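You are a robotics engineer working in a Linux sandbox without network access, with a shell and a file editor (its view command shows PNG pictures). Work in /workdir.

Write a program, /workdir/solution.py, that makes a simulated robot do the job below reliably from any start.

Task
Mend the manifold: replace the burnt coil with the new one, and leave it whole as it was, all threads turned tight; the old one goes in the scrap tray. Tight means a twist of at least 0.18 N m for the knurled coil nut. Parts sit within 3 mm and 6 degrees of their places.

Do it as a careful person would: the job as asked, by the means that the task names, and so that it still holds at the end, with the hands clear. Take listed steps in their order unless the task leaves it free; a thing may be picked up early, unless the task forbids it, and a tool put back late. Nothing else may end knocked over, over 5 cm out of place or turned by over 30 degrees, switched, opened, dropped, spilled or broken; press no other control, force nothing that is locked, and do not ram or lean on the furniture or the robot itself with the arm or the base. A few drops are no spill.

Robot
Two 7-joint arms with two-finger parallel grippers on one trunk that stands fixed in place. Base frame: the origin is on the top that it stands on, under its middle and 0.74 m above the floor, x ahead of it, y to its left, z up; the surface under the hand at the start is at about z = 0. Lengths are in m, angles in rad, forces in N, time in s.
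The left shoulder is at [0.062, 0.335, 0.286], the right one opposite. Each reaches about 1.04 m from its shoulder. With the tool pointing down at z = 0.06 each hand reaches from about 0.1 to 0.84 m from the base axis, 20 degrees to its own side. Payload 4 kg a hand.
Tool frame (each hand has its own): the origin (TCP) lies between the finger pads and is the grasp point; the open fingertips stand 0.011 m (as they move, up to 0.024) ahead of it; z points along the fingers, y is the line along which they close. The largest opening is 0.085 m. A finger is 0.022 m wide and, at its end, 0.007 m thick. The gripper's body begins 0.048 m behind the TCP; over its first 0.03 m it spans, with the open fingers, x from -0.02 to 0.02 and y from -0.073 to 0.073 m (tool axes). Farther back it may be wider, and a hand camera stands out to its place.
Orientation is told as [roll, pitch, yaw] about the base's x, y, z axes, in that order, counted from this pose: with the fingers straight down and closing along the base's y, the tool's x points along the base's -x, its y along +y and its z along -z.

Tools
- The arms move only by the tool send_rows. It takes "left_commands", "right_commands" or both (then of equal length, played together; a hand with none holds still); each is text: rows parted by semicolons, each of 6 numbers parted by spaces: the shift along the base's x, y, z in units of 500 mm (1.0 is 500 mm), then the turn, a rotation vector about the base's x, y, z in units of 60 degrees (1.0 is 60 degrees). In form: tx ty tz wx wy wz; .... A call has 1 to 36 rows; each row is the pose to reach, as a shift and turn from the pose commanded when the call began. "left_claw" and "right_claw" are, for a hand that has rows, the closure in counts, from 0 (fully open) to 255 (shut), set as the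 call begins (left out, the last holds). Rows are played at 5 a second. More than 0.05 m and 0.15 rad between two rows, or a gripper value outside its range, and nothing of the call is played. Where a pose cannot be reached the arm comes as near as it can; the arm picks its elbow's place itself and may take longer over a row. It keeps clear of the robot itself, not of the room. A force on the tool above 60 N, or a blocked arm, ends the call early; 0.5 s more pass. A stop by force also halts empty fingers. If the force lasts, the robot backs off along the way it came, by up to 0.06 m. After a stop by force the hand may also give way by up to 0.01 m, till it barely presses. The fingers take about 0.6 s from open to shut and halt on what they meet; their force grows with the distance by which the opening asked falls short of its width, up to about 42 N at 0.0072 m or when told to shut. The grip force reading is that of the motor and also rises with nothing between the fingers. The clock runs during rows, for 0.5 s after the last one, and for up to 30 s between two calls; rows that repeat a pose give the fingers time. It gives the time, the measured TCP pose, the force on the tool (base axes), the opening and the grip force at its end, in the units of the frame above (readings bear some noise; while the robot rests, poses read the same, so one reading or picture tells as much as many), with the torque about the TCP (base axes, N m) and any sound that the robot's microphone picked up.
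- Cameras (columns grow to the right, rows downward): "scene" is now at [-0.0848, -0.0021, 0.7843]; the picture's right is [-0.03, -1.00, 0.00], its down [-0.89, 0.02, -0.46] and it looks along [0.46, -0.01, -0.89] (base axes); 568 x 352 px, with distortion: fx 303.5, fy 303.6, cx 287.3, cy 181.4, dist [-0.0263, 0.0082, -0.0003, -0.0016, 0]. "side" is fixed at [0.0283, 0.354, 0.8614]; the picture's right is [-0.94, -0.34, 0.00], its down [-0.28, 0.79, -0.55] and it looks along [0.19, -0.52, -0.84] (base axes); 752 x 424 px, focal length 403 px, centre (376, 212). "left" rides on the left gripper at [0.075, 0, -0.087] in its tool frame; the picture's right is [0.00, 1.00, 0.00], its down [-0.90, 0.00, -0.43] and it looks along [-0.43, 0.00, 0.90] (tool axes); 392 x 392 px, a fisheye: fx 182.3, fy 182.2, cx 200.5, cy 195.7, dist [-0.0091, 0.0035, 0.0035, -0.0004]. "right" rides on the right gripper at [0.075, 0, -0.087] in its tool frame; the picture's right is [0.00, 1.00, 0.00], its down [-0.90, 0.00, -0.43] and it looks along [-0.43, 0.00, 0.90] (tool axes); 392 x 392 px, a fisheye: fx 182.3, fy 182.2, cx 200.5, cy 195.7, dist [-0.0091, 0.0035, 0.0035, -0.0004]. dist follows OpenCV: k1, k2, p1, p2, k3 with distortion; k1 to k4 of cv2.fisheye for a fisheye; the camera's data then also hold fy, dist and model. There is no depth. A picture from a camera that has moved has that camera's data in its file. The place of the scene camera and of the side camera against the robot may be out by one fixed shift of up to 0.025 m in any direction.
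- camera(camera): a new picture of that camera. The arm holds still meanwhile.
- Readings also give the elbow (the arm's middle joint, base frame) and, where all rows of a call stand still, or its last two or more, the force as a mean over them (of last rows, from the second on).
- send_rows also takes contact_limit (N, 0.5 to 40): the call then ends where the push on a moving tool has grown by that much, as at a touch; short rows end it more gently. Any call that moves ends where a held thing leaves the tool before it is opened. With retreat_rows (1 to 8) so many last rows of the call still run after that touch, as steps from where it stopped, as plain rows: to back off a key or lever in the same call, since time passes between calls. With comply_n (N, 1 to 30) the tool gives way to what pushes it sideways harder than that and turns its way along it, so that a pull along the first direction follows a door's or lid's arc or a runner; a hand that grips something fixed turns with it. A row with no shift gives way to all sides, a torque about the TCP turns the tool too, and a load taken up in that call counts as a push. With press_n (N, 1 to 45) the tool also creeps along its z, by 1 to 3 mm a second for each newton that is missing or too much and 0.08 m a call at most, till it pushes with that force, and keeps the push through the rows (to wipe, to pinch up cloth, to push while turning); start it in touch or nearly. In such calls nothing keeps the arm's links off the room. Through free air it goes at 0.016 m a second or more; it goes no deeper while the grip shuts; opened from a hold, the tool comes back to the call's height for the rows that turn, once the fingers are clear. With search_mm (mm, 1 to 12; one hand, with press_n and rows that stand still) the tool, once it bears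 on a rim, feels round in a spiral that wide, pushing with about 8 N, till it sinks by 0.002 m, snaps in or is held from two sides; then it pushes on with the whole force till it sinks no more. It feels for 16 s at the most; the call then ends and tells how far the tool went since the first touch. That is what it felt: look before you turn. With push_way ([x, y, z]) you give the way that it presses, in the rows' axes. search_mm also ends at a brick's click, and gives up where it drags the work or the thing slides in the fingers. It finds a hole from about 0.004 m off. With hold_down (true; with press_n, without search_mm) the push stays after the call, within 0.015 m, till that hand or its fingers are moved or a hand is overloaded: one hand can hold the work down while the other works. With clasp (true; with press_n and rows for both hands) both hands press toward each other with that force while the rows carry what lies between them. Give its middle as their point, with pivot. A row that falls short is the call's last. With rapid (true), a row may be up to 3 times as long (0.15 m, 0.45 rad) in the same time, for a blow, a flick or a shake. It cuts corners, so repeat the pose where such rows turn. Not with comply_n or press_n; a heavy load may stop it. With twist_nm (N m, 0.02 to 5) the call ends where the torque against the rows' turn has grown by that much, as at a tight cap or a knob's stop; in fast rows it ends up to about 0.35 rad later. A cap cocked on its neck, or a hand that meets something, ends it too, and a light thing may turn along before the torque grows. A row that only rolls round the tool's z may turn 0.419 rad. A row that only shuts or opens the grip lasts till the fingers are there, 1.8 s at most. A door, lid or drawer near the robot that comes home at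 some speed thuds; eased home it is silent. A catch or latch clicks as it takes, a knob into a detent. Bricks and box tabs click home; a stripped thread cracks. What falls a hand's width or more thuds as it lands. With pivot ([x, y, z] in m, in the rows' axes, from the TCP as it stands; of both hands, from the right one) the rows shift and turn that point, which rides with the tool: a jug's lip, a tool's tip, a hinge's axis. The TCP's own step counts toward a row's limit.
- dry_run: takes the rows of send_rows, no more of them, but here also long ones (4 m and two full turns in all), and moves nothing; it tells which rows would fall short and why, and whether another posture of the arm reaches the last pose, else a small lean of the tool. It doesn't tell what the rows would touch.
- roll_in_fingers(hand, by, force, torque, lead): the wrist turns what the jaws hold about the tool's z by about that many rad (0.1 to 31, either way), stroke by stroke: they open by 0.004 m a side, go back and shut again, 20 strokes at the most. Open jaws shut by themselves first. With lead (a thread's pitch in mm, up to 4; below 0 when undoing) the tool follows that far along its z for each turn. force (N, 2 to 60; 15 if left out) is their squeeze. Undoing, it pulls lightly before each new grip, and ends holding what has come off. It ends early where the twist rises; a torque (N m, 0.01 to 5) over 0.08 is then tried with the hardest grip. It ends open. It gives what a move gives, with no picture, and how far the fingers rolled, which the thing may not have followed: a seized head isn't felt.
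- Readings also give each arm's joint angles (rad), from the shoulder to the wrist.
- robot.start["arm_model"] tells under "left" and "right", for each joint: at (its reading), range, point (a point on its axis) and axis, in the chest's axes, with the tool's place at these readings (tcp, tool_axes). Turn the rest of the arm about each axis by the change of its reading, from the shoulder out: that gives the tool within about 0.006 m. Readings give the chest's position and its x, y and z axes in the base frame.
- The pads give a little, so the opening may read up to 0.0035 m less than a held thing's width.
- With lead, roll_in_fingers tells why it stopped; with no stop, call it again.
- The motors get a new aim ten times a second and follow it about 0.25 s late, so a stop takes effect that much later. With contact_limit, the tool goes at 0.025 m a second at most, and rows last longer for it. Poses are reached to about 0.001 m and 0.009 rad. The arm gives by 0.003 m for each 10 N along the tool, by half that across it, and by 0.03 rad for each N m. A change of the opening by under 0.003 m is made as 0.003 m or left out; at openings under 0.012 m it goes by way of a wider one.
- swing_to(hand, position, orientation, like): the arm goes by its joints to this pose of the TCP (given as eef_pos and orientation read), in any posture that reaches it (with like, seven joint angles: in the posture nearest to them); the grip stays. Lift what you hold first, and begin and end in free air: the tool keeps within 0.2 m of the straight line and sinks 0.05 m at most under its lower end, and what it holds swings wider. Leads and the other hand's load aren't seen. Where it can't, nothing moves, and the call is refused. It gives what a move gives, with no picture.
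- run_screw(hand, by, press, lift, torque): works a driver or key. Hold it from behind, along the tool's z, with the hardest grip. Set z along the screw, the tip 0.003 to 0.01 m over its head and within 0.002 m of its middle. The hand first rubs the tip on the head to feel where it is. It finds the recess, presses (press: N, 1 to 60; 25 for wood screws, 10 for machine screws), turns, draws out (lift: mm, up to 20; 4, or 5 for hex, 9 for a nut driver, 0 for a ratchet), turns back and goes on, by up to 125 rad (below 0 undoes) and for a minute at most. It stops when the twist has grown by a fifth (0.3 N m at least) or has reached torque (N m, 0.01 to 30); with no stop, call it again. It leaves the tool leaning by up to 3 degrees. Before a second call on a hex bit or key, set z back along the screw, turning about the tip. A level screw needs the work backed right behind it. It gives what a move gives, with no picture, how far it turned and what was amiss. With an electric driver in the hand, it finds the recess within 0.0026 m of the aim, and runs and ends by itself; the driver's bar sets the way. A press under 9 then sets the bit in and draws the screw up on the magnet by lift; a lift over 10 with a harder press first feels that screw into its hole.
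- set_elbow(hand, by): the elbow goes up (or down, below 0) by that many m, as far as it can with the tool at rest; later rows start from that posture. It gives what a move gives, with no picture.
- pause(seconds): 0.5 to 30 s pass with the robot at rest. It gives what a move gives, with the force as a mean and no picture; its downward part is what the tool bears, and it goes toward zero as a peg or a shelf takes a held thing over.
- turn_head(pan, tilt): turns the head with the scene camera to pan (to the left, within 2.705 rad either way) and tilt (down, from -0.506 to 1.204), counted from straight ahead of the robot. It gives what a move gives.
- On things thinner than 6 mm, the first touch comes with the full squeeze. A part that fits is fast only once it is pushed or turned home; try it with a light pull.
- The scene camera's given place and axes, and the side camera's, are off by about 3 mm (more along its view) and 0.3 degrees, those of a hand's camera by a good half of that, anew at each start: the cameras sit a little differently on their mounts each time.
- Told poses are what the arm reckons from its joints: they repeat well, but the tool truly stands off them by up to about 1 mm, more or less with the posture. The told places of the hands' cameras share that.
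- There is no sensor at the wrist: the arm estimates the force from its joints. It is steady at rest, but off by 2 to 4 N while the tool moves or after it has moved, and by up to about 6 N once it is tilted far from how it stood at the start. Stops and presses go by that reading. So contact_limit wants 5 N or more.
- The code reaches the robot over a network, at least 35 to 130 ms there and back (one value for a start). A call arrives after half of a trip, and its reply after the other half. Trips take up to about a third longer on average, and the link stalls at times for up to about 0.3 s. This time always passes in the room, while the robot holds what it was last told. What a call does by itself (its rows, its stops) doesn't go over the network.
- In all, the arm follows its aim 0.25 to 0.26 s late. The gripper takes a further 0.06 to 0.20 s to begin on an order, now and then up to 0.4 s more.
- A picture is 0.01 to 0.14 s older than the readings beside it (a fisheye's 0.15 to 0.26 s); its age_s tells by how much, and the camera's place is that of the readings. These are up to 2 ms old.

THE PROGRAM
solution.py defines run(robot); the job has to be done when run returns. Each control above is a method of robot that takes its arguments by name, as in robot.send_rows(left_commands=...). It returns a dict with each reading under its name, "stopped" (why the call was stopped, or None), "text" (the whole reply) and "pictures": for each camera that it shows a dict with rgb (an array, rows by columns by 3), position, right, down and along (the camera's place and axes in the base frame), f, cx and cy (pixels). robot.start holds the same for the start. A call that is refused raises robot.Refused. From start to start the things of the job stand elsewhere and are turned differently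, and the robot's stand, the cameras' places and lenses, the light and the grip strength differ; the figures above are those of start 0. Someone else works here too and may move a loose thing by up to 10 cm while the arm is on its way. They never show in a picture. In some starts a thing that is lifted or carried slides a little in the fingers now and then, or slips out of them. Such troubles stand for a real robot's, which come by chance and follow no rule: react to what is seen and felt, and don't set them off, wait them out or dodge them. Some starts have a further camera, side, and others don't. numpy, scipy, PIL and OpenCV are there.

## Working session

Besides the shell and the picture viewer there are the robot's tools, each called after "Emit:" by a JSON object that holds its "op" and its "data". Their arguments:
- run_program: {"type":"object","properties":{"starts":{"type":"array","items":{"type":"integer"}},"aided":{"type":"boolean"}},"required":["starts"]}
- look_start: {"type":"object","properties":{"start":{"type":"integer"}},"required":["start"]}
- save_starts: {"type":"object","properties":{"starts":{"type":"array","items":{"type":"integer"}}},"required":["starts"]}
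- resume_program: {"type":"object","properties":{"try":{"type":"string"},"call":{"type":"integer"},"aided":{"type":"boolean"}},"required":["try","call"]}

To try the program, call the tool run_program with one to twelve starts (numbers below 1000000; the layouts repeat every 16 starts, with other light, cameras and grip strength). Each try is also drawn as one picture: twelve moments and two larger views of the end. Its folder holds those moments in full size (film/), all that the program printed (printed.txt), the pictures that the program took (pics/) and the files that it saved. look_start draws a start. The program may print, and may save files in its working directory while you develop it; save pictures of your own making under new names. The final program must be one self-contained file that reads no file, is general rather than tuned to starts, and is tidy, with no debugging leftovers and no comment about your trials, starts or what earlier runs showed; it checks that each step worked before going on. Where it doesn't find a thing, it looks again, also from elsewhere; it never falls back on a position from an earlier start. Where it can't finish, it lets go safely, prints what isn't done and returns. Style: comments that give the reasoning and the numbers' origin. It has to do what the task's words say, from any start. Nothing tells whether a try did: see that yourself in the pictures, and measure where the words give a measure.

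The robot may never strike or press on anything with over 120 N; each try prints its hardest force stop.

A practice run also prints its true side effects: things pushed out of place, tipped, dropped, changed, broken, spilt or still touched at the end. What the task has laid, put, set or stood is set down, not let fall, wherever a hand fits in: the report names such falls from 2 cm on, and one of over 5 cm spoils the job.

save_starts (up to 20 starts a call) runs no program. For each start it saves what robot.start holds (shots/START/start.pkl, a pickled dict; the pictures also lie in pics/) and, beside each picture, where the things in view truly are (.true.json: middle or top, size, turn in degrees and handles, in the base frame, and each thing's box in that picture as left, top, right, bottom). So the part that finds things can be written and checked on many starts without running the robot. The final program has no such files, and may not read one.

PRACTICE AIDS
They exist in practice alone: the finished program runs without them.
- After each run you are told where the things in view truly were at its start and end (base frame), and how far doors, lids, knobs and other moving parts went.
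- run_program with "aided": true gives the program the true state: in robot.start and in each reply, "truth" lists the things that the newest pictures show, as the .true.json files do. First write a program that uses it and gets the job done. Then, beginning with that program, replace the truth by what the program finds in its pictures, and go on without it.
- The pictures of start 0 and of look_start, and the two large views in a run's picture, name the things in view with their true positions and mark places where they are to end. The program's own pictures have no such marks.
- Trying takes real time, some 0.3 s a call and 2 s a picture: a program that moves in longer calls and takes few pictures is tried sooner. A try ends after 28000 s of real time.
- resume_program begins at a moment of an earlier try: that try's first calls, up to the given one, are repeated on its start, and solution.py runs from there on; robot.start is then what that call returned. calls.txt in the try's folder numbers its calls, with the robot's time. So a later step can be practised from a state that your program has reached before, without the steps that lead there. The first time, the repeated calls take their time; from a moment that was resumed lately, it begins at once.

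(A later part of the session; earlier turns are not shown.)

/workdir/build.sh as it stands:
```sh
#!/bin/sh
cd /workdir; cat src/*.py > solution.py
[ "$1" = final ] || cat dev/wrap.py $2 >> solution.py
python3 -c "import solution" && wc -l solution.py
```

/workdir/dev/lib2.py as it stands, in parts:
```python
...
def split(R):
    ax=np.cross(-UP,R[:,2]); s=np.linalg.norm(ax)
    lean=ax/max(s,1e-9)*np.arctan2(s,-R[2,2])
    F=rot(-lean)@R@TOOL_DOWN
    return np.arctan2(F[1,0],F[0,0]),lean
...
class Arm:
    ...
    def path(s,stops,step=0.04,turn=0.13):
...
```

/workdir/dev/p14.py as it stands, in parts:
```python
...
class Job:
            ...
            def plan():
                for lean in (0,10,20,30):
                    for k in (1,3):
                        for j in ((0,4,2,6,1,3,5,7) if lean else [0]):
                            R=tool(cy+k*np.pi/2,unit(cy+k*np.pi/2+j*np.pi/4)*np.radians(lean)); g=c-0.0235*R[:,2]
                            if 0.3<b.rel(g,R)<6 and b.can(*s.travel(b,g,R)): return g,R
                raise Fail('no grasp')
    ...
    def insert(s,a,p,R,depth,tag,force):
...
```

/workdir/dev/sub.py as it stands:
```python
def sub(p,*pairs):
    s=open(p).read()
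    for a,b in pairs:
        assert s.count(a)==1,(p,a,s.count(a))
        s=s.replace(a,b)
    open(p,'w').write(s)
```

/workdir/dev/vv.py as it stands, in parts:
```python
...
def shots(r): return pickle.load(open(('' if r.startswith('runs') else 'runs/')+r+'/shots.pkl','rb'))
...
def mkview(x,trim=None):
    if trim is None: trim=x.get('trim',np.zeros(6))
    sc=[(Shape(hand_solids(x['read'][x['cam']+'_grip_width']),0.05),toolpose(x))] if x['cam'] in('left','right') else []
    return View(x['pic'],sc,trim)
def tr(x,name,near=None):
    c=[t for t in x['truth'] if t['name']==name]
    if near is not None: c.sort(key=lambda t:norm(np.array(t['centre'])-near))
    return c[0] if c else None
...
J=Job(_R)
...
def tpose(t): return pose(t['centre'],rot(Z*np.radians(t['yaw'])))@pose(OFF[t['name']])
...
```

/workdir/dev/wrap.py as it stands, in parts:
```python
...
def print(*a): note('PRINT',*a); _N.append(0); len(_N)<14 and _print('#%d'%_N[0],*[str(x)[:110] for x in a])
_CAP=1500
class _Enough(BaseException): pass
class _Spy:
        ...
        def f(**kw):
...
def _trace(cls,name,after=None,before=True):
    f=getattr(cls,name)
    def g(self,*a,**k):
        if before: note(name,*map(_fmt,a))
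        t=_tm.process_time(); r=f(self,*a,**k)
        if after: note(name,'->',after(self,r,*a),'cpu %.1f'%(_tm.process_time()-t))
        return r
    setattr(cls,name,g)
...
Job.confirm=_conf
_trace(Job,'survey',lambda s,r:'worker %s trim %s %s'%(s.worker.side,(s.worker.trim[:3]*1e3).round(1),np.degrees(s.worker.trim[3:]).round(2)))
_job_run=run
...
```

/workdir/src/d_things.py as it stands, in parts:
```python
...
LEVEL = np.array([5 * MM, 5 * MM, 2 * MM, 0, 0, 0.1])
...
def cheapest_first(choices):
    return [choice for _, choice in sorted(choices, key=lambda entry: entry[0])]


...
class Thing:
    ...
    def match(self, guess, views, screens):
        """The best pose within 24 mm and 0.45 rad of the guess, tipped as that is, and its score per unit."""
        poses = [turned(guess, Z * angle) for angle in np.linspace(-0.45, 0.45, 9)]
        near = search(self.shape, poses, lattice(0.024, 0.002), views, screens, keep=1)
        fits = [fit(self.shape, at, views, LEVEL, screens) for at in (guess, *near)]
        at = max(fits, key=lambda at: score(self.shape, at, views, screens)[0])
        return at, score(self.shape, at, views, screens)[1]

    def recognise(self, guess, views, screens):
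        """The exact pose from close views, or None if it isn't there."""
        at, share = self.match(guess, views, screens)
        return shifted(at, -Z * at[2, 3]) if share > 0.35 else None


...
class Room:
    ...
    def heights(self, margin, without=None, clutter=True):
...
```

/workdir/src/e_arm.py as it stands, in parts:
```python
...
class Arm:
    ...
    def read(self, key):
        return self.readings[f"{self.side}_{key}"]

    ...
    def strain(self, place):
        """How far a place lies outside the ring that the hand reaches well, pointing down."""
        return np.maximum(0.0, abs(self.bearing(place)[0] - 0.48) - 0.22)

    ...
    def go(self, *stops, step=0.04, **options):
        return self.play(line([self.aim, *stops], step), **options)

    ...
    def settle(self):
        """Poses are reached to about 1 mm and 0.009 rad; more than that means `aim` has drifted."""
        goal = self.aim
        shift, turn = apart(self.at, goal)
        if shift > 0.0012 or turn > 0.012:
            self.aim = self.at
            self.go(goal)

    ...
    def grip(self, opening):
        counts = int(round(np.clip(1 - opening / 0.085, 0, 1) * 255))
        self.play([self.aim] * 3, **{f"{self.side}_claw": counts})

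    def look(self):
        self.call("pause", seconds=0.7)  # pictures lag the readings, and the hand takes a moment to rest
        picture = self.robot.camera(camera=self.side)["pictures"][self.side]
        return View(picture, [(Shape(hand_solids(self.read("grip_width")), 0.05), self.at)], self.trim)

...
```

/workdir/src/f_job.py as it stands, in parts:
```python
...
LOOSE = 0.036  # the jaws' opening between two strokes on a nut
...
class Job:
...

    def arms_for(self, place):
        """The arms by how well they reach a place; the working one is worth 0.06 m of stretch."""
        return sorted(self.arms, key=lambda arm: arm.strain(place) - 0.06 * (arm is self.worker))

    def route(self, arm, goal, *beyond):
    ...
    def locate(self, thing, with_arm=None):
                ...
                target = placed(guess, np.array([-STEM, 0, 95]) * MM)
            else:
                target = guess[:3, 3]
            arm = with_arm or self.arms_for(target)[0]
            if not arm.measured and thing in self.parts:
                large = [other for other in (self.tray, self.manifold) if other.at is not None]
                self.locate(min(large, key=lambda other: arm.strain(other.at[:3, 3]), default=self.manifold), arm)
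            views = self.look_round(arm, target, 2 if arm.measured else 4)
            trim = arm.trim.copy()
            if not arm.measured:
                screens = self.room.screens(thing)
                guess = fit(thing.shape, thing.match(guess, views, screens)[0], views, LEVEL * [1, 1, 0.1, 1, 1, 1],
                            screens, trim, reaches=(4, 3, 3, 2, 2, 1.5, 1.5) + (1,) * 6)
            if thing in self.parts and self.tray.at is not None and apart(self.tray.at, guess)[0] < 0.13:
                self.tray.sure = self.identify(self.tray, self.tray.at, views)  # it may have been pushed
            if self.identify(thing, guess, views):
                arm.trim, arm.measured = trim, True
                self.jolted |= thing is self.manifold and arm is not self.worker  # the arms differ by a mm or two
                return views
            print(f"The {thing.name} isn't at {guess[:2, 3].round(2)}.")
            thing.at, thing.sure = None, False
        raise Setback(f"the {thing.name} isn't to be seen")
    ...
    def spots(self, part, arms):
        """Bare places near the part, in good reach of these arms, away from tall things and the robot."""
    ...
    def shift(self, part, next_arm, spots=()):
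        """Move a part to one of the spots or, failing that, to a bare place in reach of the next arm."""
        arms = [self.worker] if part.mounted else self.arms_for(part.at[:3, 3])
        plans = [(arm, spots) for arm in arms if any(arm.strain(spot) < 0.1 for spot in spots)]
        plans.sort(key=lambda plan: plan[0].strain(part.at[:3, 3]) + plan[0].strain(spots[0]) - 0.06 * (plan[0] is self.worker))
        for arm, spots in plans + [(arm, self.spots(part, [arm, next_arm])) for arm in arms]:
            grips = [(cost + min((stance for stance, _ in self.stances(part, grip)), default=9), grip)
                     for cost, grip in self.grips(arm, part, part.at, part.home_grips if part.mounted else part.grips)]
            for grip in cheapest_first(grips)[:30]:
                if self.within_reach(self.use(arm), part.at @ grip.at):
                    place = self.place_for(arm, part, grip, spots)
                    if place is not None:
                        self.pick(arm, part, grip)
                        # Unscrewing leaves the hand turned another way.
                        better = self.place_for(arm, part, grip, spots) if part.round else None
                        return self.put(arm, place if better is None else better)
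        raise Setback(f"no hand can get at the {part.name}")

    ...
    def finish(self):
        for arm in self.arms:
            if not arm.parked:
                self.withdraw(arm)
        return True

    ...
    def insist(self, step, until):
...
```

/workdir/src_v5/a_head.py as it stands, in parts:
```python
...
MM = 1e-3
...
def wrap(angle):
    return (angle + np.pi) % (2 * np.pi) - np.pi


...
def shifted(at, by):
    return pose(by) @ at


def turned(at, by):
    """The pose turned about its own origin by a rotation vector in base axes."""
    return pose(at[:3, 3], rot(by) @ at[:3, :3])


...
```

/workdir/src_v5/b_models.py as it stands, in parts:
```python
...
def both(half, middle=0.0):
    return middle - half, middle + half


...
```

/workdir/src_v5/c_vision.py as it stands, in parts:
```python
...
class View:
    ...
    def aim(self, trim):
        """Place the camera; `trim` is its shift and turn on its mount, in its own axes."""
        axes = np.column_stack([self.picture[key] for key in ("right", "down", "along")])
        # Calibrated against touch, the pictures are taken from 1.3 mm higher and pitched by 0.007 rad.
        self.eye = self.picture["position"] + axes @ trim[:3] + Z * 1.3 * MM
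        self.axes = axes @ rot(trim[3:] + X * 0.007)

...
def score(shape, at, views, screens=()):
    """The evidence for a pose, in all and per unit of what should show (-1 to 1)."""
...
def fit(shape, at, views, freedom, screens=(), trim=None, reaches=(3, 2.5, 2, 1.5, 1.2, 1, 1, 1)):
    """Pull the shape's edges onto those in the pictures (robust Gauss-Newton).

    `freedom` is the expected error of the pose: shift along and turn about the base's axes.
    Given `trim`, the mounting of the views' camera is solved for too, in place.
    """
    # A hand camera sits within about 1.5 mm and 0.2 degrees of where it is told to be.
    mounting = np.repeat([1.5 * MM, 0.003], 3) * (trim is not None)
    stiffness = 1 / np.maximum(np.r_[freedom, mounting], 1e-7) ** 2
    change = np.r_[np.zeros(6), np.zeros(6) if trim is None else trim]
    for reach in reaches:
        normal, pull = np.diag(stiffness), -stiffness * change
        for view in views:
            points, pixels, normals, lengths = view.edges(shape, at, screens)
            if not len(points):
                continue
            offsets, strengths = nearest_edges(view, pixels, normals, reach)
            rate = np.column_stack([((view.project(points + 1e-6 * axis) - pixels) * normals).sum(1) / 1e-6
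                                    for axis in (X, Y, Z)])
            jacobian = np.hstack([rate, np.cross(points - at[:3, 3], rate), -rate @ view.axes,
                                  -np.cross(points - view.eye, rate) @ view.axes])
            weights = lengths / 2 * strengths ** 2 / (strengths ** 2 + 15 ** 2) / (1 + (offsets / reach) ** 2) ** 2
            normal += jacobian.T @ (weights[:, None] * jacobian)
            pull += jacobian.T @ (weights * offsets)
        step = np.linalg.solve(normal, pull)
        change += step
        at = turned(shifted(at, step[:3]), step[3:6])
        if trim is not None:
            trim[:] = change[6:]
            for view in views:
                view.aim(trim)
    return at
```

```bash
cd /workdir; cat runs/0[23]*_start*/out.txt 2>/dev/null | grep "survey -> " | sed 's/.*trim //; s/\] *\[.*//; s/\[//' | sort -u | python3 -c "
import sys,numpy as np
a=np.array([[float(x) for x in l.split()] for l in sys.stdin]); print(len(a),a.mean(0).round(2),a.std(0).round(2),abs(a).max(0)); print(np.sort(np.hypot(a[:,0],a[:,1]*.9+a[:,2]*.43))[-8:].round(1))"; cat > dev/t13.py <<'EOF'
exec(open('dev/vv.py').read())
rng=np.random.default_rng(0)
for r in sys.argv[1:]:
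    S=shots(r); V=S[2:6]; t0=S[7]['trim']; T=tr(V[0],'manifold base'); 
    for mag in (0,3,4.5,6):
        d=rng.normal(size=3)*[1,1,.5]; d=d/norm(d)*mag*MM
        views=[]
        for x in V:
            x=dict(x); p=dict(x['pic']); ax=np.column_stack([p[k] for k in('right','down','along')]); p['position']=p['position']+ax@(t0[:3]+d); x['pic']=p; views.append(mkview(x,np.zeros(6)))
        g=turned(shifted(tpose(T),rng.normal(size=3)*[.004,.004,0]),Z*0.05); m=J.manifold; t=time.time()
        at,trim=m.measure_camera(g,views,[])
        at2=m.recognise(at,views,[])
        print(r,mag,'share %.2f'%(score(m.shape,at2,views)[1]),'trim err',((trim[:3]+d)*1e3).round(1),'pos',((at2-tpose(T))[:3,3]*1e3).round(1),'%.1fs'%(time.time()-t))
EOF
cat > /tmp/e1.py <<'EOF'
import sys; sys.path.insert(0,'dev')
from sub import sub
sub('src/f_job.py',
('''            trim = arm.trim.copy()
            if not arm.measured:
                screens = self.room.screens(thing)
                guess = fit(thing.shape, thing.match(guess, views, screens)[0], views, LEVEL * [1, 1, 0.1, 1, 1, 1],
                            screens, trim, reaches=(4, 3, 3, 2, 2, 1.5, 1.5) + (1,) * 6)
''','''            trim = arm.trim
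            if not arm.measured:
                guess, trim = thing.measure_camera(guess, views, self.room.screens(thing))
'''))
sub('src/d_things.py',
('''    def recognise(self, guess, views, screens):
        """The exact pose from close''','''    def measure_camera(self, guess, views, screens):
        """Fit the pose and the camera's mounting together, and aim the views by that. Returns both.

        Edges at other heights can trap the fit, so it starts with the camera at three heights.
        """
        guess, fits = self.match(guess, views, screens)[0], []
        for height in (0, 0.003, -0.003):
            trim = np.r_[views[0].axes[2] * height, 0, 0, 0]
            at = fit(self.shape, shifted(guess, -Z * guess[2, 3]), views, LEVEL * [1, 1, 0.1, 1, 1, 1], screens,
                     trim, reaches=(3, 3, 2, 2, 1.5, 1.5) + (1,) * 6)
            fits.append((-score(self.shape, at, views, screens)[0], (at, trim)))
        at, trim = cheapest_first(fits)[0]
        for view in views:
            view.aim(trim)
        return at, trim

    def recognise(self, guess, views, screens):
        """The exact pose from close'''))
sub('src/c_vision.py',
('''    for reach in reaches:
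        normal, pull = np.diag(stiffness), -stiffness * change
        for view in views:
''','''    for reach in reaches:
        normal, pull = np.diag(stiffness), -stiffness * change
        for view in views:
            if trim is not None:
                view.aim(trim)
'''),
('''            trim[:] = change[6:]
            for view in views:
                view.aim(trim)
''','''            trim[:] = change[6:]
'''))
EOF
python3 /tmp/e1.py; python3 dev/t13.py 033_start201 033_start208 027_start35 027_start44
```

```text
62 [ 0.11  1.6  -1.47] [0.87 1.15 1.68] [2.5 3.9 4.9]
[2.4 2.7 2.7 2.8 2.8 2.8 2.9 3.2]
033_start201 0 share 0.59 trim err [-0.1 -0.   0. ] pos [ 0.2 -0.7 -0. ] 2.4s
033_start201 3 share 0.59 trim err [ 0.1  0.1 -0. ] pos [ 0.2 -0.7 -0. ] 2.4s
033_start201 4.5 share 0.58 trim err [-0.4  0.  -0.2] pos [ 0.2 -0.7 -0. ] 2.5s
033_start201 6 share 0.49 trim err [-0.2  2.6  0.4] pos [ 1.5 -0.1 -0. ] 2.5s
033_start208 0 share 0.49 trim err [ 0.   0.2 -0.1] pos [0.5 1.2 0. ] 2.5s
033_start208 3 share 0.49 trim err [-0.2  0.1 -0.1] pos [0.5 1.3 0. ] 2.4s
033_start208 4.5 share 0.49 trim err [-0.4  0.1 -0. ] pos [0.5 1.3 0. ] 2.4s
033_start208 6 share 0.41 trim err [ 3.   1.5 -1.4] pos [2.1 1.6 0. ] 2.6s
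027_start35 0 share 0.53 trim err [ 0.   0.4 -0. ] pos [ 1.2 -1.4  0. ] 2.7s
027_start35 3 share 0.53 trim err [-0.2  0.5 -0. ] pos [ 1.3 -1.4  0. ] 2.5s
027_start35 4.5 share 0.54 trim err [-0.   0.2  0.1] pos [ 1.3 -1.4  0. ] 2.5s
027_start35 6 share 0.47 trim err [3.  3.  0.6] pos [ 2.5 -1.   0. ] 2.6s
027_start44 0 share 0.56 trim err [ 0.   0.1 -0. ] pos [ 1.  -1.3 -0. ] 2.4s
027_start44 3 share 0.56 trim err [ 0.1  0.3 -0. ] pos [ 1.  -1.3 -0. ] 2.4s
027_start44 4.5 share 0.57 trim err [-0.3  0.2 -0. ] pos [ 1.  -1.3 -0. ] 2.5s
027_start44 6 share 0.48 trim err [-1.5  2.4  0.6] pos [ 1.8 -0.2 -0. ] 2.6s
```

```bash
cd /workdir; cat > dev/oth.py <<'EOF'

def _tt(self,arm,axis,by,f=Job.try_twist):
    start=arm.aim; out=[]
    for k in range(8):
        tw=f(self,arm,axis,0.15); arm.look()
        T=min([t for t in _SHOTS[-1]['truth'] if t['name']=='knurled coil nut'],key=lambda t:norm(np.array(t['centre'])-axis))
        out.append('%.2f@%.1f'%(tw,T['yaw'])); arm.go(start); arm.settle(); arm.grip(0)
    arm.grip(LOOSE); _print(' '.join(out)); return 1
Job.try_twist=_tt
def _run(self):
    self.insist(self.survey,9e9); self.insist(self.try_other_nut,9e9); self.finish()
Job.run=_run
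EOF
./build.sh dev dev/oth.py
```

```text
1708 solution.py
```

Emit:
{"op": "run_program", "data": {"starts": [200,203], "aided": true}}

```text
start 200: the program ran to its end; ended at 155 s after 101 calls; force stops 0; side effects: none; picture: runs/034_start200/film.png
truly, at the start (base frame, m): manifold base middle [0.218, -0.032, 0.052], turned -54.0 degrees; new coil middle [0.176, 0.16, 0.026], turned 69.0 degrees; blue coil middle [0.241, -0.067, 0.06], turned -54.0 degrees; knurled coil nut middle [0.194, 0.003, 0.084], turned -54.0 degrees; drain elbow middle [0.2, 0.007, 0.103], turned -54.0 degrees; knurled coil nut middle [0.243, -0.066, 0.084], turned -54.0 degrees; drain elbow middle [0.249, -0.062, 0.103], turned -54.0 degrees; burnt coil middle [0.192, 0.001, 0.06], turned -54.0 degrees; scrap top [0.23, -0.259, 0.004], turned -112.0 degrees; manifold leaflet middle [0.442, -0.054, 0.133], turned -90.0 degrees; scrap tray middle [0.23, -0.259, 0.015], turned -112.0 degrees
truly, at the end (base frame, m): manifold base middle [0.218, -0.032, 0.052], turned -54.0 degrees; new coil middle [0.176, 0.16, 0.026], turned 69.0 degrees; blue coil middle [0.241, -0.067, 0.06], turned -54.0 degrees; knurled coil nut middle [0.194, 0.003, 0.084], turned -54.0 degrees; drain elbow middle [0.2, 0.007, 0.103], turned -54.0 degrees; knurled coil nut middle [0.243, -0.066, 0.083], turned -68.0 degrees; drain elbow middle [0.249, -0.062, 0.103], turned -54.0 degrees; burnt coil middle [0.192, 0.001, 0.06], turned -54.0 degrees; scrap top [0.23, -0.259, 0.004], turned -112.0 degrees; manifold leaflet middle [0.442, -0.054, 0.133], turned -90.0 degrees; scrap tray middle [0.23, -0.259, 0.015], turned -112.0 degrees
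0.17@-63.0 0.25@-67.0 0.14@-67.0 0.23@-68.0 0.20@-68.0 0.21@-68.0 0.20@-68.0 0.17@-68.0
#85 The other nut bears 1.00 N m.

start 203: the program ran to its end; ended at 170 s after 104 calls; force stops 0; side effects: none; picture: runs/034_start203/film.png
truly, at the start (base frame, m): manifold base middle [0.187, 0.021, 0.052], turned -116.0 degrees; new coil middle [0.151, 0.242, 0.026], turned 99.0 degrees; blue coil middle [0.167, -0.016, 0.06], turned -116.0 degrees; knurled coil nut middle [0.205, 0.059, 0.084], turned -116.0 degrees; drain elbow middle [0.212, 0.056, 0.103], turned -116.0 degrees; knurled coil nut middle [0.169, -0.017, 0.084], turned -116.0 degrees; drain elbow middle [0.175, -0.02, 0.103], turned -116.0 degrees; burnt coil middle [0.204, 0.06, 0.06], turned -116.0 degrees; scrap top [0.134, -0.179, 0.004], turned -79.0 degrees; manifold leaflet middle [0.454, 0.113, 0.133], turned -106.0 degrees; spare coil board middle [0.21, 0.284, 0.004], turned -86.0 degrees
truly, at the end (base frame, m): manifold base middle [0.187, 0.021, 0.052], turned -116.0 degrees; new coil middle [0.151, 0.242, 0.026], turned 99.0 degrees; blue coil middle [0.167, -0.016, 0.06], turned -116.0 degrees; knurled coil nut middle [0.205, 0.059, 0.084], turned -116.0 degrees; drain elbow middle [0.212, 0.056, 0.103], turned -116.0 degrees; knurled coil nut middle [0.169, -0.017, 0.083], turned -138.0 degrees; drain elbow middle [0.175, -0.02, 0.103], turned -116.0 degrees; burnt coil middle [0.204, 0.06, 0.06], turned -116.0 degrees; scrap top [0.134, -0.179, 0.004], turned -79.0 degrees; scrap tray middle [0.134, -0.179, 0.015], turned -79.0 degrees; manifold leaflet middle [0.454, 0.113, 0.133], turned -106.0 degrees
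0.20@-125.0 0.17@-130.0 0.12@-132.0 0.18@-134.0 0.26@-136.0 0.29@-137.0 0.27@-138.0 0.19@-138.0
#87 The other nut bears 1.00 N m.
```

```bash
cd /workdir; cat > /tmp/e1.py <<'EOF'
import sys; sys.path.insert(0,'dev')
from sub import sub
sub('src/f_job.py',
('''        plans.sort(key=lambda plan: plan[0].strain(part.at[:3, 3]) + plan[0].strain(spots[0]) - 0.06 * (plan[0] is self.worker))
''',''),
('arms = [self.worker] if part.mounted else self.arms_for(part.at[:3, 3])','arms = [self.worker] if part.mounted else self.arms_for(part.at[:3, 3], *spots[:1])'),
('''    def arms_for(self, place):
        """The arms by how well they reach a place; the working one is worth 0.06 m of stretch."""
        return sorted(self.arms, key=lambda arm: arm.strain(place) - 0.06 * (arm is self.worker))
''','''    def arms_for(self, *places):
        """The arms by how well they reach the places; the working one is worth 0.06 m of stretch."""
        return sorted(self.arms, key=lambda arm: sum(map(arm.strain, places)) - 0.06 * (arm is self.worker))
'''))
sub('dev/wrap.py',("_trace(Job,'survey',","_trace(Thing,'measure_camera',lambda s,r,*a:'%s trim %s %s'%(s.name,(r[1][:3]*1e3).round(1),np.degrees(r[1][3:]).round(2)),False)\n_trace(Job,'survey',"),('_CAP=1500','_CAP=1800'))
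EOF
python3 /tmp/e1.py; ./build.sh dev
```

```text
1696 solution.py
```

Emit:
{"op": "run_program", "data": {"starts": [208,201,210,211,212,213,214,215,217,224], "aided": true}}

```text
start 208: the program ran to its end; ended at 951 s after 988 calls; force stops 0; side effects: none; picture: runs/035_start208/film.png
truly, at the start (base frame, m): manifold base middle [0.248, -0.085, 0.052], turned -67.0 degrees; new coil middle [0.092, 0.227, 0.022], turned 87.0 degrees; blue coil middle [0.262, -0.124, 0.06], turned -67.0 degrees; knurled coil nut middle [0.232, -0.046, 0.084], turned -67.0 degrees; drain elbow middle [0.238, -0.043, 0.103], turned -67.0 degrees; knurled coil nut middle [0.264, -0.124, 0.084], turned -67.0 degrees; drain elbow middle [0.27, -0.121, 0.103], turned -67.0 degrees; burnt coil middle [0.23, -0.047, 0.06], turned -67.0 degrees; scrap top [0.221, -0.277, 0.004], turned -95.0 degrees; manifold leaflet middle [0.493, -0.056, 0.133], turned -88.0 degrees; scrap tray middle [0.221, -0.277, 0.015], turned -95.0 degrees
truly, at the end (base frame, m): manifold base middle [0.248, -0.085, 0.052], turned -67.0 degrees; new coil middle [0.23, -0.046, 0.06], turned -68.0 degrees; blue coil middle [0.262, -0.124, 0.06], turned -67.0 degrees; knurled coil nut middle [0.231, -0.046, 0.083], turned -73.0 degrees; drain elbow middle [0.238, -0.043, 0.103], turned -67.0 degrees; knurled coil nut middle [0.264, -0.124, 0.083], turned -89.0 degrees; drain elbow middle [0.27, -0.121, 0.103], turned -67.0 degrees; burnt coil middle [0.218, -0.279, 0.022], turned -67.0 degrees; scrap top [0.221, -0.277, 0.004], turned -95.0 degrees; scrap tray middle [0.221, -0.277, 0.015], turned -95.0 degrees; manifold leaflet middle [0.493, -0.056, 0.133],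 turned -88.0 degrees
#322 The nut is home after 6.2 turns and bears 0.41, then 0.37 N m.
#374 The other nut bears 0.42 N m.
#385 The manifold is mended.

start 201: the program ran to its end; ended at 895 s after 528 calls; force stops 0; side effects: none; picture: runs/035_start201/film.png
truly, at the start (base frame, m): manifold base middle [0.218, -0.352, 0.052], turned -80.0 degrees; new coil middle [0.064, -0.239, 0.022], turned 106.0 degrees; blue coil middle [0.224, -0.394, 0.06], turned -80.0 degrees; knurled coil nut middle [0.211, -0.311, 0.084], turned -80.0 degrees; drain elbow middle [0.218, -0.31, 0.103], turned -80.0 degrees; knurled coil nut middle [0.226, -0.394, 0.084], turned -80.0 degrees; drain elbow middle [0.233, -0.392, 0.103], turned -80.0 degrees; burnt coil middle [0.209, -0.311, 0.06], turned -80.0 degrees; scrap top [0.097, -0.565, 0.004], turned -125.0 degrees; manifold leaflet middle [0.443, -0.481, 0.133], turned -92.0 degrees; display bezel middle [0.269, 0.105, 0.013], turned -90.0 degrees; fascia middle [0.341, 0.2, 0.02], turned -90.0 degrees; panel dial middle [0.229, 0.07, 0.017], turned -90.0 degrees; scrap tray middle [0.097, -0.565, 0.015], turned -125.0 degrees; panel dial middle [0.229, 0.14, 0.017], turned -90.0 degrees; control panel leaflet middle [0.515, 0.32, 0.133], turned -90.0 degrees
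truly, at the end (base frame, m): manifold base middle [0.218, -0.352, 0.052], turned -80.0 degrees; new coil middle [0.209, -0.312, 0.06], turned -80.0 degrees; blue coil middle [0.224, -0.394, 0.06], turned -80.0 degrees; knurled coil nut middle [0.211, -0.311, 0.083], turned -121.0 degrees; drain elbow middle [0.218, -0.31, 0.103], turned -80.0 degrees; knurled coil nut middle [0.226, -0.394, 0.083], turned -102.0 degrees; drain elbow middle [0.233, -0.392, 0.103], turned -80.0 degrees; burnt coil middle [0.111, -0.576, 0.022], turned -80.0 degrees; scrap top [0.097, -0.565, 0.004], turned -125.0 degrees; scrap tray middle [0.097, -0.565, 0.015], turned -125.0 degrees
#314 The nut is home after 6.2 turns and bears 0.47, then 0.20 N m.
#368 The other nut bears 0.40 N m.
#377 The manifold is mended.

start 210: the program ran to its end; ended at 792 s after 416 calls; force stops 0; side effects: none; picture: runs/035_start210/film.png
truly, at the start (base frame, m): manifold base middle [0.236, -0.311, 0.052], turned -70.0 degrees; new coil middle [0.145, -0.11, 0.026], turned -29.0 degrees; blue coil middle [0.248, -0.351, 0.06], turned -70.0 degrees; knurled coil nut middle [0.222, -0.271, 0.084], turned -70.0 degrees; drain elbow middle [0.228, -0.269, 0.103], turned -70.0 degrees; knurled coil nut middle [0.25, -0.35, 0.084], turned -70.0 degrees; drain elbow middle [0.257, -0.348, 0.103], turned -70.0 degrees; burnt coil middle [0.22, -0.272, 0.06], turned -70.0 degrees; scrap top [0.107, -0.577, 0.004], turned -69.0 degrees; manifold leaflet middle [0.486, -0.419, 0.133], turned -90.0 degrees; scrap tray middle [0.107, -0.577, 0.015], turned -69.0 degrees; panel dial middle [0.279, 0.12, 0.017], turned -90.0 degrees; display bezel middle [0.319, 0.155,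 0.013], turned -90.0 degrees; trim ring middle [0.231, 0.12, 0.018], turned -90.0 degrees; fascia middle [0.391, 0.25, 0.02], turned -90.0 degrees
truly, at the end (base frame, m): manifold base middle [0.236, -0.311, 0.052], turned -70.0 degrees; new coil middle [0.22, -0.273, 0.06], turned -71.0 degrees; blue coil middle [0.248, -0.351, 0.06], turned -70.0 degrees; knurled coil nut middle [0.222, -0.271, 0.083], turned -5.0 degrees; drain elbow middle [0.228, -0.269, 0.103], turned -70.0 degrees; knurled coil nut middle [0.25, -0.35, 0.083], turned -92.0 degrees; drain elbow middle [0.257, -0.348, 0.103], turned -70.0 degrees; burnt coil middle [0.106, -0.58, 0.022], turned -71.0 degrees; scrap top [0.107, -0.577, 0.004], turned -69.0 degrees; scrap tray middle [0.107, -0.577, 0.015], turned -69.0 degrees
#257 The nut is home after 6.1 turns and bears 0.35, then 0.52 N m.
#309 The other nut bears 0.37 N m.
#320 The manifold is mended.

start 211: the program ran to its end; ended at 744 s after 459 calls; force stops 0; side effects: none; picture: runs/035_start211/film.png
truly, at the start (base frame, m): manifold base middle [0.171, 0.043, 0.052], turned -74.0 degrees; new coil middle [0.161, 0.298, 0.026], turned 95.0 degrees; blue coil middle [0.181, 0.002, 0.06], turned -74.0 degrees; knurled coil nut middle [0.16, 0.083, 0.084], turned -74.0 degrees; drain elbow middle [0.166, 0.085, 0.103], turned -74.0 degrees; knurled coil nut middle [0.182, 0.003, 0.084], turned -74.0 degrees; drain elbow middle [0.189, 0.004, 0.103], turned -74.0 degrees; burnt coil middle [0.158, 0.083, 0.06], turned -74.0 degrees; scrap top [0.194, -0.172, 0.004], turned -121.0 degrees; manifold leaflet middle [0.487, 0.054, 0.133], turned -106.0 degrees; scrap tray middle [0.194, -0.172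, 0.015], turned -121.0 degrees; spare coil board middle [0.218, 0.281, 0.004], turned -54.0 degrees; panel dial middle [0.279, 0.52, 0.017], turned -90.0 degrees
truly, at the end (base frame, m): manifold base middle [0.171, 0.043, 0.052], turned -74.0 degrees; new coil middle [0.158, 0.083, 0.06], turned -75.0 degrees; blue coil middle [0.181, 0.002, 0.06], turned -74.0 degrees; knurled coil nut middle [0.16, 0.083, 0.083], turned 43.0 degrees; drain elbow middle [0.167, 0.085, 0.103], turned -75.0 degrees; knurled coil nut middle [0.183, 0.003, 0.083], turned -96.0 degrees; drain elbow middle [0.189, 0.005, 0.103], turned -74.0 degrees; burnt coil middle [0.194, -0.173, 0.022], turned -74.0 degrees; scrap top [0.194, -0.172, 0.004], turned -121.0 degrees; scrap tray middle [0.194, -0.172, 0.015], turned -121.0 degrees; manifold leaflet middle [0.487, 0.054, 0.133], turned -106.0 degrees
#274 The nut is home after 6.2 turns and bears 0.52, then 0.23 N m.
#324 The other nut bears 0.30 N m.
#333 The manifold is mended.

start 212: the program ran to its end; ended at 776 s after 446 calls; force stops 0; side effects: none; picture: runs/035_start212/film.png
truly, at the start (base frame, m): manifold base middle [0.266, 0.08, 0.052], turned -105.0 degrees; new coil middle [0.178, 0.214, 0.02], turned 15.0 degrees; blue coil middle [0.253, 0.04, 0.06], turned -105.0 degrees; knurled coil nut middle [0.277, 0.121, 0.084], turned -105.0 degrees; drain elbow middle [0.284, 0.119, 0.103], turned -105.0 degrees; knurled coil nut middle [0.255, 0.04, 0.084], turned -105.0 degrees; drain elbow middle [0.262, 0.038, 0.103], turned -105.0 degrees; burnt coil middle [0.275, 0.121, 0.06], turned -105.0 degrees; scrap top [0.206, -0.148, 0.004], turned -74.0 degrees; manifold leaflet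 middle [0.501, 0.1, 0.133], turned -80.0 degrees; spare coil board middle [0.214, 0.29, 0.004], turned -97.0 degrees; scrap tray middle [0.206, -0.148, 0.015], turned -74.0 degrees; panel dial middle [0.279, 0.52, 0.017], turned -90.0 degrees; trim ring middle [0.231, 0.52, 0.018], turned -90.0 degrees; display bezel middle [0.319, 0.555, 0.013], turned -90.0 degrees; panel dial rack middle [0.271, 0.555, 0.009], turned -90.0 degrees
truly, at the end (base frame, m): manifold base middle [0.266, 0.08, 0.052], turned -105.0 degrees; new coil middle [0.275, 0.121, 0.06], turned -106.0 degrees; blue coil middle [0.253, 0.041, 0.06], turned -105.0 degrees; knurled coil nut middle [0.277, 0.121, 0.083], turned -178.0 degrees; drain elbow middle [0.284, 0.119, 0.103], turned -106.0 degrees; knurled coil nut middle [0.255, 0.04, 0.083], turned -127.0 degrees; drain elbow middle [0.262, 0.038, 0.103], turned -105.0 degrees; burnt coil middle [0.217, -0.146, 0.022], turned -105.0 degrees; scrap top [0.206, -0.148, 0.004], turned -74.0 degrees; scrap tray middle [0.206, -0.148, 0.015], turned -74.0 degrees
#148 Setback: the held thing left the tool
#148 The new coil has slipped out of the fingers.
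#276 The nut is home after 6.2 turns and bears 0.41, then 0.21 N m.
#328 The other nut bears 0.48 N m.
#337 The manifold is mended.

start 213: the program ran to its end; ended at 1030 s after 542 calls; force stops 0; side effects: none; picture: runs/035_start213/film.png
truly, at the start (base frame, m): manifold base middle [0.261, 0.071, 0.052], turned -113.0 degrees; new coil middle [0.18, 0.276, 0.026], turned 130.0 degrees; blue coil middle [0.243, 0.033, 0.06], turned -113.0 degrees; knurled coil nut middle [0.277, 0.109, 0.084], turned -113.0 degrees; drain elbow middle [0.284, 0.107, 0.103], turned -113.0 degrees; knurled coil nut middle [0.245, 0.032, 0.084], turned -113.0 degrees; drain elbow middle [0.251, 0.029, 0.103], turned -113.0 degrees; burnt coil middle [0.275, 0.11, 0.06], turned -113.0 degrees; scrap top [0.123, -0.16, 0.004], turned -86.0 degrees; manifold leaflet middle [0.465, -0.038, 0.133], turned -91.0 degrees; spare coil board middle [0.217, 0.269, 0.004], turned -99.0 degrees; panel dial middle [0.279, 0.52, 0.017], turned -90.0 degrees; display bezel middle [0.319, 0.555, 0.013], turned -90.0 degrees; trim ring middle [0.231, 0.52, 0.018], turned -90.0 degrees
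truly, at the end (base frame, m): manifold base middle [0.261, 0.071, 0.052], turned -113.0 degrees; new coil middle [0.274, 0.11, 0.06], turned -113.0 degrees; blue coil middle [0.243, 0.033, 0.06], turned -113.0 degrees; knurled coil nut middle [0.277, 0.109, 0.083], turned 42.0 degrees; drain elbow middle [0.283, 0.107, 0.103], turned -113.0 degrees; knurled coil nut middle [0.245, 0.032, 0.083], turned -134.0 degrees; drain elbow middle [0.251, 0.029, 0.103], turned -113.0 degrees; burnt coil middle [0.112, -0.164, 0.021], turned -46.0 degrees; scrap top [0.109, -0.161, 0.004], turned -83.0 degrees; scrap tray middle [0.109, -0.161, 0.015], turned -83.0 degrees
#90 Setback: the held thing left the tool
#90 The nut has slipped out of the fingers.
#137 Setback: the held thing left the tool
#137 The burnt coil has slipped out of the fingers.
#176 Setback: the held thing left the tool
#176 The burnt coil has slipped out of the fingers.
#205 Setback: the held thing left the tool
#205 The burnt coil has slipped out of the fingers.
#345 The nut is home after 6.1 turns and bears 0.34, then 0.43 N m.
#396 The other nut bears 0.56 N m.
#407 The manifold is mended.

start 214: the program ran to its end; ended at 787 s after 470 calls; force stops 0; side effects: none; picture: runs/035_start214/film.png
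truly, at the start (base frame, m): manifold base middle [0.265, -0.027, 0.052], turned -84.0 degrees; new coil middle [0.238, 0.147, 0.018], turned -97.0 degrees; blue coil middle [0.267, -0.069, 0.06], turned -84.0 degrees; knurled coil nut middle [0.26, 0.015, 0.084], turned -84.0 degrees; drain elbow middle [0.267, 0.016, 0.103], turned -84.0 degrees; knurled coil nut middle [0.269, -0.069, 0.084], turned -84.0 degrees; drain elbow middle [0.276, -0.068, 0.103], turned -84.0 degrees; burnt coil middle [0.258, 0.015, 0.06], turned -84.0 degrees; scrap top [0.209, -0.249, 0.004], turned -93.0 degrees; manifold leaflet middle [0.493, -0.006, 0.133], turned -94.0 degrees; scrap tray middle [0.209, -0.249, 0.015], turned -93.0 degrees; panel dial middle [0.279, 0.42, 0.017], turned -90.0 degrees
truly, at the end (base frame, m): manifold base middle [0.264, -0.027, 0.052], turned -84.0 degrees; new coil middle [0.257, 0.014, 0.06], turned -85.0 degrees; blue coil middle [0.267, -0.069, 0.06], turned -84.0 degrees; knurled coil nut middle [0.26, 0.015, 0.083], turned -117.0 degrees; drain elbow middle [0.267, 0.016, 0.103], turned -84.0 degrees; knurled coil nut middle [0.269, -0.069, 0.083], turned -107.0 degrees; drain elbow middle [0.276, -0.068, 0.103], turned -84.0 degrees; burnt coil middle [0.206, -0.25, 0.022], turned -85.0 degrees; scrap top [0.209, -0.249, 0.004], turned -93.0 degrees; scrap tray middle [0.209, -0.249, 0.015], turned -93.0 degrees
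#39 Setback: the held thing left the tool
#39 The elbow has slipped out of the fingers.
#237 The nut is home after 6.2 turns and bears 0.61, then 0.20 N m.
#328 The other nut bears 0.14 N m.
#344 The other nut bears 0.45 N m.
#353 The manifold is mended.

start 215: the program ran to its end; ended at 968 s after 515 calls; force stops 0; side effects: none; picture: runs/035_start215/film.png
truly, at the start (base frame, m): manifold base middle [0.228, -0.33, 0.052], turned -54.0 degrees; new coil middle [0.139, -0.153, 0.026], turned -142.0 degrees; blue coil middle [0.252, -0.365, 0.06], turned -54.0 degrees; knurled coil nut middle [0.203, -0.296, 0.084], turned -54.0 degrees; drain elbow middle [0.209, -0.292, 0.103], turned -54.0 degrees; knurled coil nut middle [0.253, -0.364, 0.084], turned -54.0 degrees; drain elbow middle [0.259, -0.36, 0.103], turned -54.0 degrees; burnt coil middle [0.202, -0.298, 0.06], turned -54.0 degrees; scrap top [0.165, -0.583, 0.004], turned -60.0 degrees; manifold leaflet middle [0.492, -0.263, 0.133], turned -106.0 degrees; scrap tray middle [0.165, -0.583, 0.015], turned -60.0 degrees; panel dial middle [0.279, 0.12, 0.017], turned -90.0 degrees; display bezel middle [0.319, 0.155, 0.013], turned -90.0 degrees; trim ring middle [0.231, 0.12, 0.018], turned -90.0 degrees
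truly, at the end (base frame, m): manifold base middle [0.228, -0.33, 0.052], turned -54.0 degrees; new coil middle [0.202, -0.297, 0.06], turned -54.0 degrees; blue coil middle [0.251, -0.365, 0.06], turned -54.0 degrees; knurled coil nut middle [0.203, -0.296, 0.083], turned -127.0 degrees; drain elbow middle [0.209, -0.292, 0.103], turned -53.0 degrees; knurled coil nut middle [0.253, -0.364, 0.083], turned -75.0 degrees; drain elbow middle [0.259, -0.36, 0.103], turned -54.0 degrees; burnt coil middle [0.167, -0.587, 0.022], turned -24.0 degrees; scrap top [0.165, -0.583, 0.004], turned -60.0 degrees; scrap tray middle [0.165, -0.583, 0.015], turned -60.0 degrees
#160 Setback: the burnt coil isn't where it was
#171 The burnt coil isn't at [ 0.33 -0.26].
#329 The nut is home after 6.1 turns and bears 0.36, then 0.35 N m.
#384 The other nut bears 0.43 N m.
#393 The manifold is mended.

start 217: the program ran to its end; ended at 938 s after 527 calls; force stops 0; side effects: none; picture: runs/035_start217/film.png
truly, at the start (base frame, m): manifold base middle [0.218, -0.352, 0.052], turned -80.0 degrees; new coil middle [0.064, -0.239, 0.022], turned 106.0 degrees; blue coil middle [0.224, -0.394, 0.06], turned -80.0 degrees; knurled coil nut middle [0.211, -0.311, 0.084], turned -80.0 degrees; drain elbow middle [0.218, -0.31, 0.103], turned -80.0 degrees; knurled coil nut middle [0.226, -0.394, 0.084], turned -80.0 degrees; drain elbow middle [0.233, -0.392, 0.103], turned -80.0 degrees; burnt coil middle [0.209, -0.311, 0.06], turned -80.0 degrees; scrap top [0.097, -0.565, 0.004], turned -125.0 degrees; manifold leaflet middle [0.443, -0.481, 0.133], turned -92.0 degrees; display bezel middle [0.269, 0.105, 0.013], turned -90.0 degrees; panel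 dial middle [0.229, 0.07, 0.017], turned -90.0 degrees; fascia middle [0.341, 0.2, 0.02], turned -90.0 degrees
truly, at the end (base frame, m): manifold base middle [0.218, -0.352, 0.052], turned -80.0 degrees; new coil middle [0.209, -0.312, 0.06], turned -80.0 degrees; blue coil middle [0.224, -0.394, 0.06], turned -80.0 degrees; knurled coil nut middle [0.211, -0.311, 0.083], turned 82.0 degrees; drain elbow middle [0.218, -0.31, 0.103], turned -79.0 degrees; knurled coil nut middle [0.226, -0.394, 0.083], turned -101.0 degrees; drain elbow middle [0.233, -0.393, 0.103], turned -80.0 degrees; burnt coil middle [0.109, -0.574, 0.022], turned -80.0 degrees; scrap top [0.097, -0.565, 0.004], turned -125.0 degrees; scrap tray middle [0.097, -0.565, 0.015], turned -125.0 degrees; manifold leaflet middle [0.443, -0.481, 0.133], turned -92.0 degrees; green hose middle [0.151, 0.94, 0.004]
#313 The nut is home after 6.2 turns and bears 0.33, then 0.36 N m.
#367 The other nut bears 0.51 N m.
#376 The manifold is mended.

start 224: the program ran to its end; ended at 949 s after 543 calls; force stops 0; side effects: none; picture: runs/035_start224/film.png
truly, at the start (base frame, m): manifold base middle [0.248, -0.085, 0.052], turned -67.0 degrees; new coil middle [0.092, 0.227, 0.022], turned 87.0 degrees; blue coil middle [0.262, -0.124, 0.06], turned -67.0 degrees; knurled coil nut middle [0.232, -0.046, 0.084], turned -67.0 degrees; drain elbow middle [0.238, -0.043, 0.103], turned -67.0 degrees; knurled coil nut middle [0.264, -0.124, 0.084], turned -67.0 degrees; drain elbow middle [0.27, -0.121, 0.103], turned -67.0 degrees; burnt coil middle [0.23, -0.047, 0.06], turned -67.0 degrees; scrap top [0.221, -0.277, 0.004], turned -95.0 degrees; manifold leaflet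 middle [0.493, -0.056, 0.133], turned -88.0 degrees
truly, at the end (base frame, m): manifold base middle [0.248, -0.085, 0.052], turned -67.0 degrees; new coil middle [0.23, -0.047, 0.06], turned -68.0 degrees; blue coil middle [0.262, -0.124, 0.06], turned -67.0 degrees; knurled coil nut middle [0.231, -0.046, 0.083], turned -31.0 degrees; drain elbow middle [0.238, -0.044, 0.103], turned -68.0 degrees; knurled coil nut middle [0.264, -0.124, 0.083], turned -90.0 degrees; drain elbow middle [0.27, -0.121, 0.103], turned -67.0 degrees; burnt coil middle [0.22, -0.279, 0.022], turned -68.0 degrees; scrap top [0.221, -0.277, 0.004], turned -95.0 degrees; scrap tray middle [0.221, -0.277, 0.015], turned -95.0 degrees; manifold leaflet middle [0.493, -0.056, 0.133], turned -88.0 degrees
#146 Setback: the burnt coil isn't where it was
#157 The burnt coil isn't at [0.32 0.17].
#309 The nut is home after 6.2 turns and bears 0.30, then 0.56 N m.
#361 The other nut bears 0.31 N m.
#372 The manifold is mended.
```

```bash
cd /workdir; ls; cat build.sh; wc -l src/*.py; ls runs | tail -15
```

```text
build.sh
cam.py
dev
pics
runs
shots
show.py
solution.py
src
src_v1
src_v2
src_v3
src_v4
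src_v5
start0
tools.py
v
#!/bin/sh
cd /workdir; cat src/*.py > solution.py
[ "$1" = final ] || cat dev/wrap.py $2 >> solution.py
python3 -c "import solution" && wc -l solution.py
   10 src/0_doc.py
   97 src/a_head.py
  157 src/b_models.py
  255 src/c_vision.py
  213 src/d_things.py
  176 src/e_arm.py
  713 src/f_job.py
 1621 total
032_start209
033_start201
033_start208
034_start200
034_start203
035_start201
035_start208
035_start210
035_start211
035_start212
035_start213
035_start214
035_start215
035_start217
035_start224
```

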